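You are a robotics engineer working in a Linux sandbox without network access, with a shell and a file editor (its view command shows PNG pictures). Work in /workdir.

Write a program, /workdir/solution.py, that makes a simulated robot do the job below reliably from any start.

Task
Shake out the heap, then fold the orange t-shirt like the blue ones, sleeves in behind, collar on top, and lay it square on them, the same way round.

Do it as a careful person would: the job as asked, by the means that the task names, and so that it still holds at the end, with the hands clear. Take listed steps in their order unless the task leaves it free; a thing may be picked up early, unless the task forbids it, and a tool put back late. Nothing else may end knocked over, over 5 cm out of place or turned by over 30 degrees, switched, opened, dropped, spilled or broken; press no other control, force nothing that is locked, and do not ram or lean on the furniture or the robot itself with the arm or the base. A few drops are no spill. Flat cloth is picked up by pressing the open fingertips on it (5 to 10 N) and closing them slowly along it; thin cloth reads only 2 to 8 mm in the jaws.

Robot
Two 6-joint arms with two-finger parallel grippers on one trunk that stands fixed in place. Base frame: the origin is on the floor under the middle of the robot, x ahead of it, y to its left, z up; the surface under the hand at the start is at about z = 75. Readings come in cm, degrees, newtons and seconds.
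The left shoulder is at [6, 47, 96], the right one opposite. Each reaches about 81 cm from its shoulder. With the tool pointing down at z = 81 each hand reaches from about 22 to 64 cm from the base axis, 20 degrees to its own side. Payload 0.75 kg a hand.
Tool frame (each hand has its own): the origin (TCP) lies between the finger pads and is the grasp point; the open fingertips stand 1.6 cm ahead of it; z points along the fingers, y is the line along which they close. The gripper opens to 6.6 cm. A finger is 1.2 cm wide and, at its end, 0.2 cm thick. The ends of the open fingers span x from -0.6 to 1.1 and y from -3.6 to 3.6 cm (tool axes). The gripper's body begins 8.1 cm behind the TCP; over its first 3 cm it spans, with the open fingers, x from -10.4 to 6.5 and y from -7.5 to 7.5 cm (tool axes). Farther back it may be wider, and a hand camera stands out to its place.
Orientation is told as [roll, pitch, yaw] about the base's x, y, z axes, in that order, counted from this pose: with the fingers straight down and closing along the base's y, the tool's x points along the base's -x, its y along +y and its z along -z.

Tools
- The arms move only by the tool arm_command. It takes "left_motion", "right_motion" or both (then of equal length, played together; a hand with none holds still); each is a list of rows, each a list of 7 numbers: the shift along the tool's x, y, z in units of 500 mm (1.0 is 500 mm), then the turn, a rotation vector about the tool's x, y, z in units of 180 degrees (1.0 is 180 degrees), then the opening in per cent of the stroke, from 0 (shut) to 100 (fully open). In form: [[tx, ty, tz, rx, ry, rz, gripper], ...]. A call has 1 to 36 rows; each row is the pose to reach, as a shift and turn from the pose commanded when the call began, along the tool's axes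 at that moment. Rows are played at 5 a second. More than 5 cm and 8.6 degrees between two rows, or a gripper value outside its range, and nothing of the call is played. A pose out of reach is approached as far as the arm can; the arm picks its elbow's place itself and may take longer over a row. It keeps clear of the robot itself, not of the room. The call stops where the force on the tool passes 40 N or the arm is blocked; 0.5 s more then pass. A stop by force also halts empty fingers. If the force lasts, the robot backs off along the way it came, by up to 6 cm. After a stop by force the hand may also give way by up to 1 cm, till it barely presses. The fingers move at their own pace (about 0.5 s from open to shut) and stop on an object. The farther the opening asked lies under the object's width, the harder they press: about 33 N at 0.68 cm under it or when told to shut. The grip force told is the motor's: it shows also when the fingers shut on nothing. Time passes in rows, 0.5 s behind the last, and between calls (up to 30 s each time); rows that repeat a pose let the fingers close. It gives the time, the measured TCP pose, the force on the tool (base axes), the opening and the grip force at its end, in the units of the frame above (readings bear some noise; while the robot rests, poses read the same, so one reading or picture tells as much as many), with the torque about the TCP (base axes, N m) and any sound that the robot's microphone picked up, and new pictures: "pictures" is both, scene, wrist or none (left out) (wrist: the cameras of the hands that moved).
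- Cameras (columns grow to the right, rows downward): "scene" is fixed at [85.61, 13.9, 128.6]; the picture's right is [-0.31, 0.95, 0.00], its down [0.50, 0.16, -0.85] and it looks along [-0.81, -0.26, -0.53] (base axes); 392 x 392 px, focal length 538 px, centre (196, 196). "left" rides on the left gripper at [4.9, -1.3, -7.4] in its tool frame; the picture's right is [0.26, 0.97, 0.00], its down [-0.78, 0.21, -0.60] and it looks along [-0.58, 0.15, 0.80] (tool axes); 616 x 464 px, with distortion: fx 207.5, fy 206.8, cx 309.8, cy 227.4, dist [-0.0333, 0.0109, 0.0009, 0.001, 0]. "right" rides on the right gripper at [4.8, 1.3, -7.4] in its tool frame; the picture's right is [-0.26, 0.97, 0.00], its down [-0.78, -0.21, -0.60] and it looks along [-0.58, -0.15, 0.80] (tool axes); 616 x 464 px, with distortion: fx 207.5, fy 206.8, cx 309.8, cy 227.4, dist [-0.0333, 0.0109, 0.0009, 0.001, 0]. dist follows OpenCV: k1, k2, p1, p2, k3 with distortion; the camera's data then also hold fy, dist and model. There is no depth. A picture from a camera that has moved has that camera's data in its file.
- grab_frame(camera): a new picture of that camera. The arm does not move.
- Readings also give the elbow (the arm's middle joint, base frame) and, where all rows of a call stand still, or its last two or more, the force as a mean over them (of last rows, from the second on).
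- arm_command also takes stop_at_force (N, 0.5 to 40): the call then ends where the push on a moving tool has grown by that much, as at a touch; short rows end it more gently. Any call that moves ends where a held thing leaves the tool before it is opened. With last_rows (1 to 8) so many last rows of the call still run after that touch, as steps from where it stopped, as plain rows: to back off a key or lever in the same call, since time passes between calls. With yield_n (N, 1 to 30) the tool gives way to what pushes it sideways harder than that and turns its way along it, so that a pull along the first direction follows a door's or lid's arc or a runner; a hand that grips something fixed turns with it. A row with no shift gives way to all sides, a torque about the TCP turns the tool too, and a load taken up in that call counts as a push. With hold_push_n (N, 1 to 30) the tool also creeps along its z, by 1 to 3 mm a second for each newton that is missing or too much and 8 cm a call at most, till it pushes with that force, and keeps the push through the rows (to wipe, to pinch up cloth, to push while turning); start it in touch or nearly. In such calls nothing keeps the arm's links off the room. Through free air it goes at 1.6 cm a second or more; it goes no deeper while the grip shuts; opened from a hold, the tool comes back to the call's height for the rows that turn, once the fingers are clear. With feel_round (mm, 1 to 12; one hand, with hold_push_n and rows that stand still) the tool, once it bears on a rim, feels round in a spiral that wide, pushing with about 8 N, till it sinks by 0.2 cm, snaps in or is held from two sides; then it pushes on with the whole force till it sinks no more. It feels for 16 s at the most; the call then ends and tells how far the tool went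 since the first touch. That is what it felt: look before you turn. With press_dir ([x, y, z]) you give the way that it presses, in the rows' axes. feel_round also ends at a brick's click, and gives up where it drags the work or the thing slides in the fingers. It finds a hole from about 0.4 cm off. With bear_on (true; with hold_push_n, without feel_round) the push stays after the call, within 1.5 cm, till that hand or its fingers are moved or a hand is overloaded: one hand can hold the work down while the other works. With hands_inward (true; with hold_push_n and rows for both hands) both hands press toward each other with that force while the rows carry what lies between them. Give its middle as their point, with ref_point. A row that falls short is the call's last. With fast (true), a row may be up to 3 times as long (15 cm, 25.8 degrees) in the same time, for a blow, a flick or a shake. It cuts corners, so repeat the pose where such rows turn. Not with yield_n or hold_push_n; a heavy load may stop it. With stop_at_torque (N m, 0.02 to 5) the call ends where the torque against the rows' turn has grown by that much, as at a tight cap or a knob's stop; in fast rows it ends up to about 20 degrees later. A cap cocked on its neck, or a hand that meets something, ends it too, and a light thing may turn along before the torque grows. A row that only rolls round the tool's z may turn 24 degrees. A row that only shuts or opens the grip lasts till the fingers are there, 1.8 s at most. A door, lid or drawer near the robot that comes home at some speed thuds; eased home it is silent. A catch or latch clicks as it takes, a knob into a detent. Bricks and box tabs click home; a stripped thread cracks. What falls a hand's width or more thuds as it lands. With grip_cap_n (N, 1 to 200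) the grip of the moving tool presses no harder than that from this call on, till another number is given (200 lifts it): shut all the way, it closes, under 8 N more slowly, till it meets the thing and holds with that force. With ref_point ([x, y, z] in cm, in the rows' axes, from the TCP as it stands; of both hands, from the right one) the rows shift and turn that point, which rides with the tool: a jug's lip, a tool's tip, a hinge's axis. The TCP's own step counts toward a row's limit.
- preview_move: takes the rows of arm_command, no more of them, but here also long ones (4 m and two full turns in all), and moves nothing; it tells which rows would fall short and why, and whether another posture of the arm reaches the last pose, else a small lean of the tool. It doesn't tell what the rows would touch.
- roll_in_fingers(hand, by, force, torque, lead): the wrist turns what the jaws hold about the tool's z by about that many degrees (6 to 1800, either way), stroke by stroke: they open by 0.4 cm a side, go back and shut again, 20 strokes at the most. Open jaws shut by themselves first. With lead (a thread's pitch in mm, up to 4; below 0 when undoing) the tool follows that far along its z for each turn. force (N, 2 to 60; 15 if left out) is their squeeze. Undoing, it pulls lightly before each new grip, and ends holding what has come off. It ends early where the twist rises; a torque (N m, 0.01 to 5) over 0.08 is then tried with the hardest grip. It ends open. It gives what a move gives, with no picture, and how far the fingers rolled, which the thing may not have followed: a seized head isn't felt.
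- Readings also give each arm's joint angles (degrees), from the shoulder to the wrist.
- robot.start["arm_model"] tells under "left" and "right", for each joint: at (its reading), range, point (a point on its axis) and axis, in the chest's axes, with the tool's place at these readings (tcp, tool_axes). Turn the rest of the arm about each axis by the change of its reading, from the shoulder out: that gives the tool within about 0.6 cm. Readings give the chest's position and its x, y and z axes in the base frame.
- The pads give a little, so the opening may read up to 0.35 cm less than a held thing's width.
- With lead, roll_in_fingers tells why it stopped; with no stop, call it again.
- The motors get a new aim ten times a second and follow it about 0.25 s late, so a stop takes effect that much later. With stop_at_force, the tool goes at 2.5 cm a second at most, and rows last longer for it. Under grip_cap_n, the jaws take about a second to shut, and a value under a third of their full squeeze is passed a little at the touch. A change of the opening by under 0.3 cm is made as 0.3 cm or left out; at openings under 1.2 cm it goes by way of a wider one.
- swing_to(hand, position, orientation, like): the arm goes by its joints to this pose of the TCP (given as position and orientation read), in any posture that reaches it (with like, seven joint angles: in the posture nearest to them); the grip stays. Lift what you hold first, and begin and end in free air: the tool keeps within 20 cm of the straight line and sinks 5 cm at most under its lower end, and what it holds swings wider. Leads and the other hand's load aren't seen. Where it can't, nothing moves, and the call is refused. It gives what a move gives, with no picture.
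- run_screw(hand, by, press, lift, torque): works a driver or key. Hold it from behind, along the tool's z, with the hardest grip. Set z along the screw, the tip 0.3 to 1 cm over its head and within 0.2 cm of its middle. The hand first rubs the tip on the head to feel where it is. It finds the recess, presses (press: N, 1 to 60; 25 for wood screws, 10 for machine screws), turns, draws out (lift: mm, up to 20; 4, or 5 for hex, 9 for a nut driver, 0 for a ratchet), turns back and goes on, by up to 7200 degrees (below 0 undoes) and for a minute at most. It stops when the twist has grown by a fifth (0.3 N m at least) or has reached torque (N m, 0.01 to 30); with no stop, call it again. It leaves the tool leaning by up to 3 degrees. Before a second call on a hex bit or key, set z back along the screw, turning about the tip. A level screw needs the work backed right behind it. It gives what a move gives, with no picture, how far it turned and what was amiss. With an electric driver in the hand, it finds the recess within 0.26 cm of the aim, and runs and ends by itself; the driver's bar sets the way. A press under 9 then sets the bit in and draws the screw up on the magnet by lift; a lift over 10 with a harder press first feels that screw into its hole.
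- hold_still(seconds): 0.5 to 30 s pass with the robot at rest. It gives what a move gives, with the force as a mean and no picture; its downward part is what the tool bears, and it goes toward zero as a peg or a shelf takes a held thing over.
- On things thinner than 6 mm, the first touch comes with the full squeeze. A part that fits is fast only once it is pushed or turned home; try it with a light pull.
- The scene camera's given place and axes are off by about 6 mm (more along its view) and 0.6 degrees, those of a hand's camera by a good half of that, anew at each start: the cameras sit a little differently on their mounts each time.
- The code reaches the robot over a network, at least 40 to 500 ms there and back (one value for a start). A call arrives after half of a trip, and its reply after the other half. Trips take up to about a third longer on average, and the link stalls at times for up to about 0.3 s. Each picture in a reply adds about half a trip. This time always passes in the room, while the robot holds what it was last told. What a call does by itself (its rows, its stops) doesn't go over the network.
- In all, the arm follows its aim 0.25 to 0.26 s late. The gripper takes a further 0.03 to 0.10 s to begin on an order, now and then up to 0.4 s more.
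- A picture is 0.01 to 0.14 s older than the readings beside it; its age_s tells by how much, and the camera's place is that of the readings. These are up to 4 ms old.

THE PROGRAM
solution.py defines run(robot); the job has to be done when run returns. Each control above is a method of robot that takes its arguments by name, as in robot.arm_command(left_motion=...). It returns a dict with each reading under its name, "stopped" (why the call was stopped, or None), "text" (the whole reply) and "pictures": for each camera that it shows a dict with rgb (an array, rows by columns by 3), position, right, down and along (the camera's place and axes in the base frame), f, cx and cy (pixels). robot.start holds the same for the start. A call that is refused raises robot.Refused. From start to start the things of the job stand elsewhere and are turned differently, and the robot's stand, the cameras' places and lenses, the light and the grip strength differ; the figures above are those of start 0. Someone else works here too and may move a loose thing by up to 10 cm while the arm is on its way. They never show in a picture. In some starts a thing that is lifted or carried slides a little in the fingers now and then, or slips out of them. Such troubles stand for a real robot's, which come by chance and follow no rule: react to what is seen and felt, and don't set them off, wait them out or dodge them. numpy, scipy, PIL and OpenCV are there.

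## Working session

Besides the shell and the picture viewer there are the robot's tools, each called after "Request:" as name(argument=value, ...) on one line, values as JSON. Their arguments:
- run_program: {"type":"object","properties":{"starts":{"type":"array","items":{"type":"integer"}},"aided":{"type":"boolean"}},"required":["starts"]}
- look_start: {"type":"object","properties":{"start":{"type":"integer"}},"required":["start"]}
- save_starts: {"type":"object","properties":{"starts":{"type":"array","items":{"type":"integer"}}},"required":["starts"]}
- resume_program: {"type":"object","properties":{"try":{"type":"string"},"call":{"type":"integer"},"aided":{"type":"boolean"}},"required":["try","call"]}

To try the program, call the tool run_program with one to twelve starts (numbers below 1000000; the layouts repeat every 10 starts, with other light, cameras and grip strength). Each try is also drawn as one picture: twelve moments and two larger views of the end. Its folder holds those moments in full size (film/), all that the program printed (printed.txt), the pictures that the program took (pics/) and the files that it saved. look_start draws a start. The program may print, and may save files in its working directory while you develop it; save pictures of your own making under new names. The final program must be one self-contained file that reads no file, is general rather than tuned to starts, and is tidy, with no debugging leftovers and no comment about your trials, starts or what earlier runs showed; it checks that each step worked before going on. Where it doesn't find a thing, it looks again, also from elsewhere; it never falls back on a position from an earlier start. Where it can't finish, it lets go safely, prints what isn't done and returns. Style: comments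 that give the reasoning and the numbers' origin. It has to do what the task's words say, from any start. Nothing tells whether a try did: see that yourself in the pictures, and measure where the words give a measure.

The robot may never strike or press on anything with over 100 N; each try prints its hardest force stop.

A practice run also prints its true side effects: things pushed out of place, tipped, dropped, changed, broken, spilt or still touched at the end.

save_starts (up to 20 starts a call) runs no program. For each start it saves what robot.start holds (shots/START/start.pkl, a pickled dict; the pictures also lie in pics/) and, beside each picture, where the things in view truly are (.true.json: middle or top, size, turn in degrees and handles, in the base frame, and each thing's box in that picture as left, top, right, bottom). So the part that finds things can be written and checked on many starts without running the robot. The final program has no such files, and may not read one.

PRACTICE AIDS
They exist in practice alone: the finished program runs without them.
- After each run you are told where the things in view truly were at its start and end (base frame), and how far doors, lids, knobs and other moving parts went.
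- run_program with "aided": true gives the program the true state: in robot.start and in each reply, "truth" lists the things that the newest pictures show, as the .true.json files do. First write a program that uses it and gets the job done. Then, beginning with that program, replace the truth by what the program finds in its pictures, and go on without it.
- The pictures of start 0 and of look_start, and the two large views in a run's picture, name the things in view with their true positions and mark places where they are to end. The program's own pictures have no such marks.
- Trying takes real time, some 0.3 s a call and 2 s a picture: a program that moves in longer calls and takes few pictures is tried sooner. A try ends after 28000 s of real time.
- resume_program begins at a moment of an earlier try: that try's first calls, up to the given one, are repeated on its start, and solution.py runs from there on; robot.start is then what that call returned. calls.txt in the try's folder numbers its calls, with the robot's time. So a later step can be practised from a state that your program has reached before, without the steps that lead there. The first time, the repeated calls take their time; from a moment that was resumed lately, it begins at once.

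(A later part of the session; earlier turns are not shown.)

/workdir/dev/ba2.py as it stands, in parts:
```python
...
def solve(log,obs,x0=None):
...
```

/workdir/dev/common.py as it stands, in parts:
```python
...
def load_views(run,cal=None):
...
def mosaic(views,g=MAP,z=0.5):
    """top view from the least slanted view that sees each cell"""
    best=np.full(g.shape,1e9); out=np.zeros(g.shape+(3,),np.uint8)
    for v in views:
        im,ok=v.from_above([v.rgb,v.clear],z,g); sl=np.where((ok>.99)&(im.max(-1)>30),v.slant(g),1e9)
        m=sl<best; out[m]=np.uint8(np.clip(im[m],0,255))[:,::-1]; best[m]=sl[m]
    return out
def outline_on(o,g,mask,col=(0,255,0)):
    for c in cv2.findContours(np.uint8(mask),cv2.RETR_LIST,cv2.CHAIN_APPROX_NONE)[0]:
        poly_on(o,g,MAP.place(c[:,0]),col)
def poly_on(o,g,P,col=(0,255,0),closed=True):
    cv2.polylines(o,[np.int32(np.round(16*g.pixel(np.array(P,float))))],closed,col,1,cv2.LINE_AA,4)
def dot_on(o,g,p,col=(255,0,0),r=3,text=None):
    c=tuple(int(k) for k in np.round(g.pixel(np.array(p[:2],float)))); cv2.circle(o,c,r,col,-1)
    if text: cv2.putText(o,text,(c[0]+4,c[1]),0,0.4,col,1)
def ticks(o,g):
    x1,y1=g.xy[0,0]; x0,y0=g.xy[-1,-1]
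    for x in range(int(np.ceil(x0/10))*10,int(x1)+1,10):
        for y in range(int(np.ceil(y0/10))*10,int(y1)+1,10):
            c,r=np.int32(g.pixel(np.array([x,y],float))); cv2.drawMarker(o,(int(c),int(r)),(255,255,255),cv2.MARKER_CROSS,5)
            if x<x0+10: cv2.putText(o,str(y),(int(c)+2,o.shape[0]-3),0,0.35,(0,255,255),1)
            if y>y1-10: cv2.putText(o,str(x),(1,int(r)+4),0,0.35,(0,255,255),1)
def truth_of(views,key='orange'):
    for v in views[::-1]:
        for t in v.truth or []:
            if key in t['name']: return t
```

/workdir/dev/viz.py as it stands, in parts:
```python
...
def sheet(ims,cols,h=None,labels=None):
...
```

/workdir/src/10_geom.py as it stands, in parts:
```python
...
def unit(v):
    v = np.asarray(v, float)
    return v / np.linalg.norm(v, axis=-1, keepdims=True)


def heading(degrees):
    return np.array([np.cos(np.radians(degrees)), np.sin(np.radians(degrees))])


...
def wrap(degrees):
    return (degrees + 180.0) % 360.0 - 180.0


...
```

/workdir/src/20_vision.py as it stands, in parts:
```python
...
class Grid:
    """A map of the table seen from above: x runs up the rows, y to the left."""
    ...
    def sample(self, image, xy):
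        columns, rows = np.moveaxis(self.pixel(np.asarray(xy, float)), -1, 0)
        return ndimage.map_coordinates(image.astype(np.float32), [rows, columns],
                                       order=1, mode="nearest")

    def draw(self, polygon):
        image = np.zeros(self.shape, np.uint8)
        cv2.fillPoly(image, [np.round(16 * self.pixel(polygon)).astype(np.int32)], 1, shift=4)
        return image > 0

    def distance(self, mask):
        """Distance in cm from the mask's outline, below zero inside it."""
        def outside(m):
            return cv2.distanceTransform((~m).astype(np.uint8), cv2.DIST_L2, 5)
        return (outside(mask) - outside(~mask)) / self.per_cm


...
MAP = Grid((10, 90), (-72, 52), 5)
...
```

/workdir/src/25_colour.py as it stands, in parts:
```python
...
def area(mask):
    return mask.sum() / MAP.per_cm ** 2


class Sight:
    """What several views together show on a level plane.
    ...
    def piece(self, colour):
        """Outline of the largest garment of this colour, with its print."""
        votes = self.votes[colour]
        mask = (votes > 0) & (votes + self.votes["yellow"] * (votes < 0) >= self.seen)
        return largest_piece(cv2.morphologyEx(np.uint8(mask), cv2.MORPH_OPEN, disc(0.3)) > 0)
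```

View /workdir/pics/a.png

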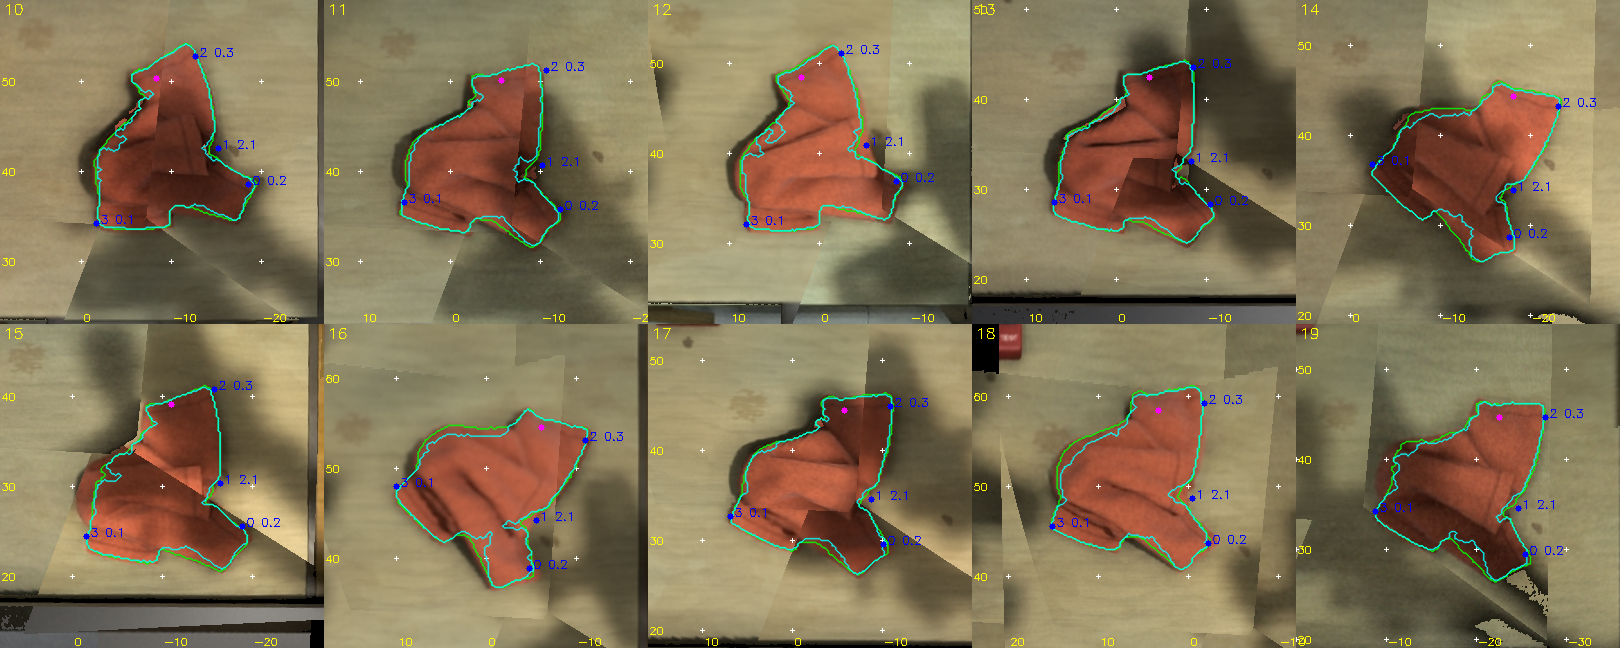

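```bash
cd /workdir && python - <<'E'
p='/workdir/src/25_colour.py'; s=open(p).read()
s=s.replace('''        mask = (votes > 0) & (votes + self.votes["yellow"] * (votes < 0) >= self.seen)
''','''        mask = (votes > 0) & (votes >= self.seen)
''')
open(p,'w').write(s)
E
cat > src/27_shirt.py <<'E'


# ---------------------------------------------------------------- the shirt

@dataclass(frozen=True)
class Frame:
    """Axes on the table: u points to a garment's collar, v to the left of that."""
    origin: np.ndarray
    angle: float

    @property
    def u(self):
        return heading(self.angle)

    @property
    def v(self):
        return heading(self.angle + 90)

    def place(self, uv):
        return self.origin + np.asarray(uv, float) @ np.array([self.u, self.v])

    def local(self, xy):
        return (np.asarray(xy, float) - self.origin) @ np.array([self.u, self.v]).T


# Half the outline of the shirt laid flat, as (u, v) in cm from the middle
# between the collar's tips: nape, collar's tip, shoulder seam, the cuff's upper
# and lower corners, armpit, the hem's corner.
HALF_SHIRT = np.array([[-1.6, 0], [-1.3, 2.4], [0, 4.2], [-3.1, 10.8], [-9.3, 20.3],
                       [-15.4, 16.3], [-14.0, 12.4], [-33.5, 12.4]])
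SHIRT = np.vstack([HALF_SHIRT, HALF_SHIRT[:0:-1] * [1, -1]])
LENGTH = 33.5
SHIRT_AREA = cv2.contourArea(np.float32(SHIRT))


def outline(mask):
    """Table coordinates along the mask's outline."""
    contours = cv2.findContours(np.uint8(mask), cv2.RETR_EXTERNAL, cv2.CHAIN_APPROX_NONE)[0]
    return MAP.place(max(contours, key=len)[:, 0])


def along_polygon(polygon):
    """Points about 1 cm apart on a polygon's sides, and the outward normals there."""
    points, normals = [], []
    for a, b in zip(polygon, np.roll(polygon, -1, 0)):
        count = round(np.linalg.norm(b - a))
        points += [a + (b - a) * (i + 0.5) / count for i in range(count)]
        normals += [unit([(b - a)[1], (a - b)[0]])] * count
    return np.array(points), np.array(normals)


class Lay:
    """How the shirt lies: the flat pattern, placed so that most of its edge meets the outline.

    A folded-over part only takes away from the outline, so the cloth has to
    lie inside the pattern, while the pattern may well stand out beyond it.
    """

    EDGE, NORMALS = along_polygon(SHIRT)

    def __init__(self, sight):
        self.mask = sight.piece("orange")
        self.cloth = MAP.xy[self.mask]
        self.distance = cv2.GaussianBlur(MAP.distance(self.mask), (0, 0), 2)
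        self.outward = -np.dstack(np.gradient(self.distance)) * MAP.per_cm
        self.frame = max((self.refined(frame) for frame in self.guesses()), key=self.score)
        self.matched = self.meets(self.frame)[0]
        pattern = MAP.draw(self.frame.place(SHIRT))
        self.overlap = area(pattern & self.mask) / area(pattern | self.mask)
        inner = MAP.distance(self.mask) < -1.0
        self.face_up = area(inner & (sight.votes["yellow"] > 0.5 * sight.seen)) > 3

    def guesses(self):
        """The best few placings of a coarse search over all turns and shifts."""
        centre = self.cloth.mean(0)
        grid = Grid(centre[0] + np.array([-45, 45]), centre[1] + np.array([-45, 45]), 1.5)
        cloth = MAP.sample(self.mask, grid.xy)
        # Summed over the pattern, the Laplacian gives the length of shared edge.
        worth = 0.2 * cloth - 5.5 * cv2.Laplacian(cv2.GaussianBlur(cloth, (0, 0), 1.5), -1)
        small = Grid((-24, 24), (-24, 24), 1.5)
        found = []
        for angle in range(0, 360, 5):
            frame = Frame(0.5 * LENGTH * heading(angle), angle)
            scores = cv2.matchTemplate(worth, np.float32(small.draw(frame.place(SHIRT))), cv2.TM_CCORR)
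            _, score, _, corner = cv2.minMaxLoc(scores)
            found.append((score, Frame(frame.origin + grid.place(corner) - 24, angle)))
        return [frame for _, frame in sorted(found, key=lambda f: -f[0])[:16]]

    def meets(self, frame):
        """For each point of the pattern's edge: how well the outline runs there, and how far off."""
        points = frame.place(self.EDGE)
        normals = frame.place(self.NORMALS) - frame.origin
        off = MAP.sample(self.distance, points)
        facing = sum(MAP.sample(self.outward[..., i], points) * normals[:, i] for i in range(2))
        return np.exp(-(off / 1.3) ** 2) * np.clip(2 * facing - 1, 0, 1), off, points, normals

    def refined(self, frame):
        for _ in range(12):
            weight, off, points, normals = self.meets(frame)
            arms = points - frame.origin
            jac = np.c_[normals, arms[:, 0] * normals[:, 1] - arms[:, 1] * normals[:, 0]]
            step = np.linalg.solve(jac.T @ (weight[:, None] * jac) + np.diag([1, 1, 100]),
                                   -jac.T @ (weight * off))
            frame = Frame(frame.origin + step[:2], wrap(frame.angle + np.degrees(step[2])))
        return frame

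    def score(self, frame):
        beyond = self.mask & (MAP.distance(MAP.draw(frame.place(SHIRT))) > 1.0)
        return self.meets(frame)[0].sum() - 0.3 * area(beyond)
E
cat > dev/t7.py <<'E'
exec(open('/workdir/dev/common.py').read())
ims=[];lab=[]
for run,idx in (('010_start3',None),('010_start4',None),('011_start3',None),('013_start3',None),('014_start3',None)):
    V,log=load_views(run); V=[v for v in V if v][-2:]
    t0=time.time(); L=Lay(Sight(V)); dt=time.time()-t0; t=truth_of(V)
    g=Grid((15,68),(-36,22),7); o=mosaic(V,g); ticks(o,g); outline_on(o,g,L.mask); poly_on(o,g,L.frame.place(SHIRT),(255,255,0))
    for k,p in enumerate(t['own_corners']): dot_on(o,g,p,text=str(k))
    dot_on(o,g,t['neck'],(255,0,255))
    ims.append(o); lab.append('%s s%.0f iou %.2f %s %.1fs'%(run,L.score(L.frame),L.overlap,L.face_up,dt))
    print(run,[(round(f.angle),round(L.score(f))) for f in map(L.refined,L.guesses())])
cv2.imwrite('/workdir/pics/a.png',sheet(ims,3,labels=lab))
E
python dev/t7.py
```

```text
010_start3 [(133, 52), (133, 52), (134, 51), (133, 52), (-10, 28), (-5, 29), (71, 35), (71, 35), (135, 50), (-4, 29), (133, 52), (-85, 24), (70, 33), (-85, 24), (-12, 26), (-129, 21)]
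010_start4 [(-153, 24), (-153, 24), (141, 19), (91, 21), (-93, 20), (-34, 21), (-33, 21), (141, 19), (-34, 21), (-33, 21), (91, 21), (-93, 21), (141, 19), (-94, 20), (142, 19), (-153, 24)]
011_start3 [(1, 82), (1, 82), (1, 82), (1, 82), (1, 82), (1, 82), (1, 82), (2, 81), (173, 28), (174, 32), (-148, 33), (-148, 33), (173, 31), (87, 31), (87, 31), (-148, 33)]
013_start3 [(-5, 109), (-5, 109), (-5, 109), (-5, 109), (-5, 109), (-5, 109), (-5, 109), (139, 34), (-5, 109), (-151, 29), (140, 33), (139, 35), (-5, 109), (-150, 30), (145, 28), (163, 20)]
014_start3 [(-20, 42), (169, 42), (169, 43), (169, 42), (-20, 42), (-20, 42), (-180, 30), (169, 43), (136, 31), (-176, 29), (-13, 32), (-20, 42), (-17, 38), (136, 31), (-171, 28), (168, 42)]
```

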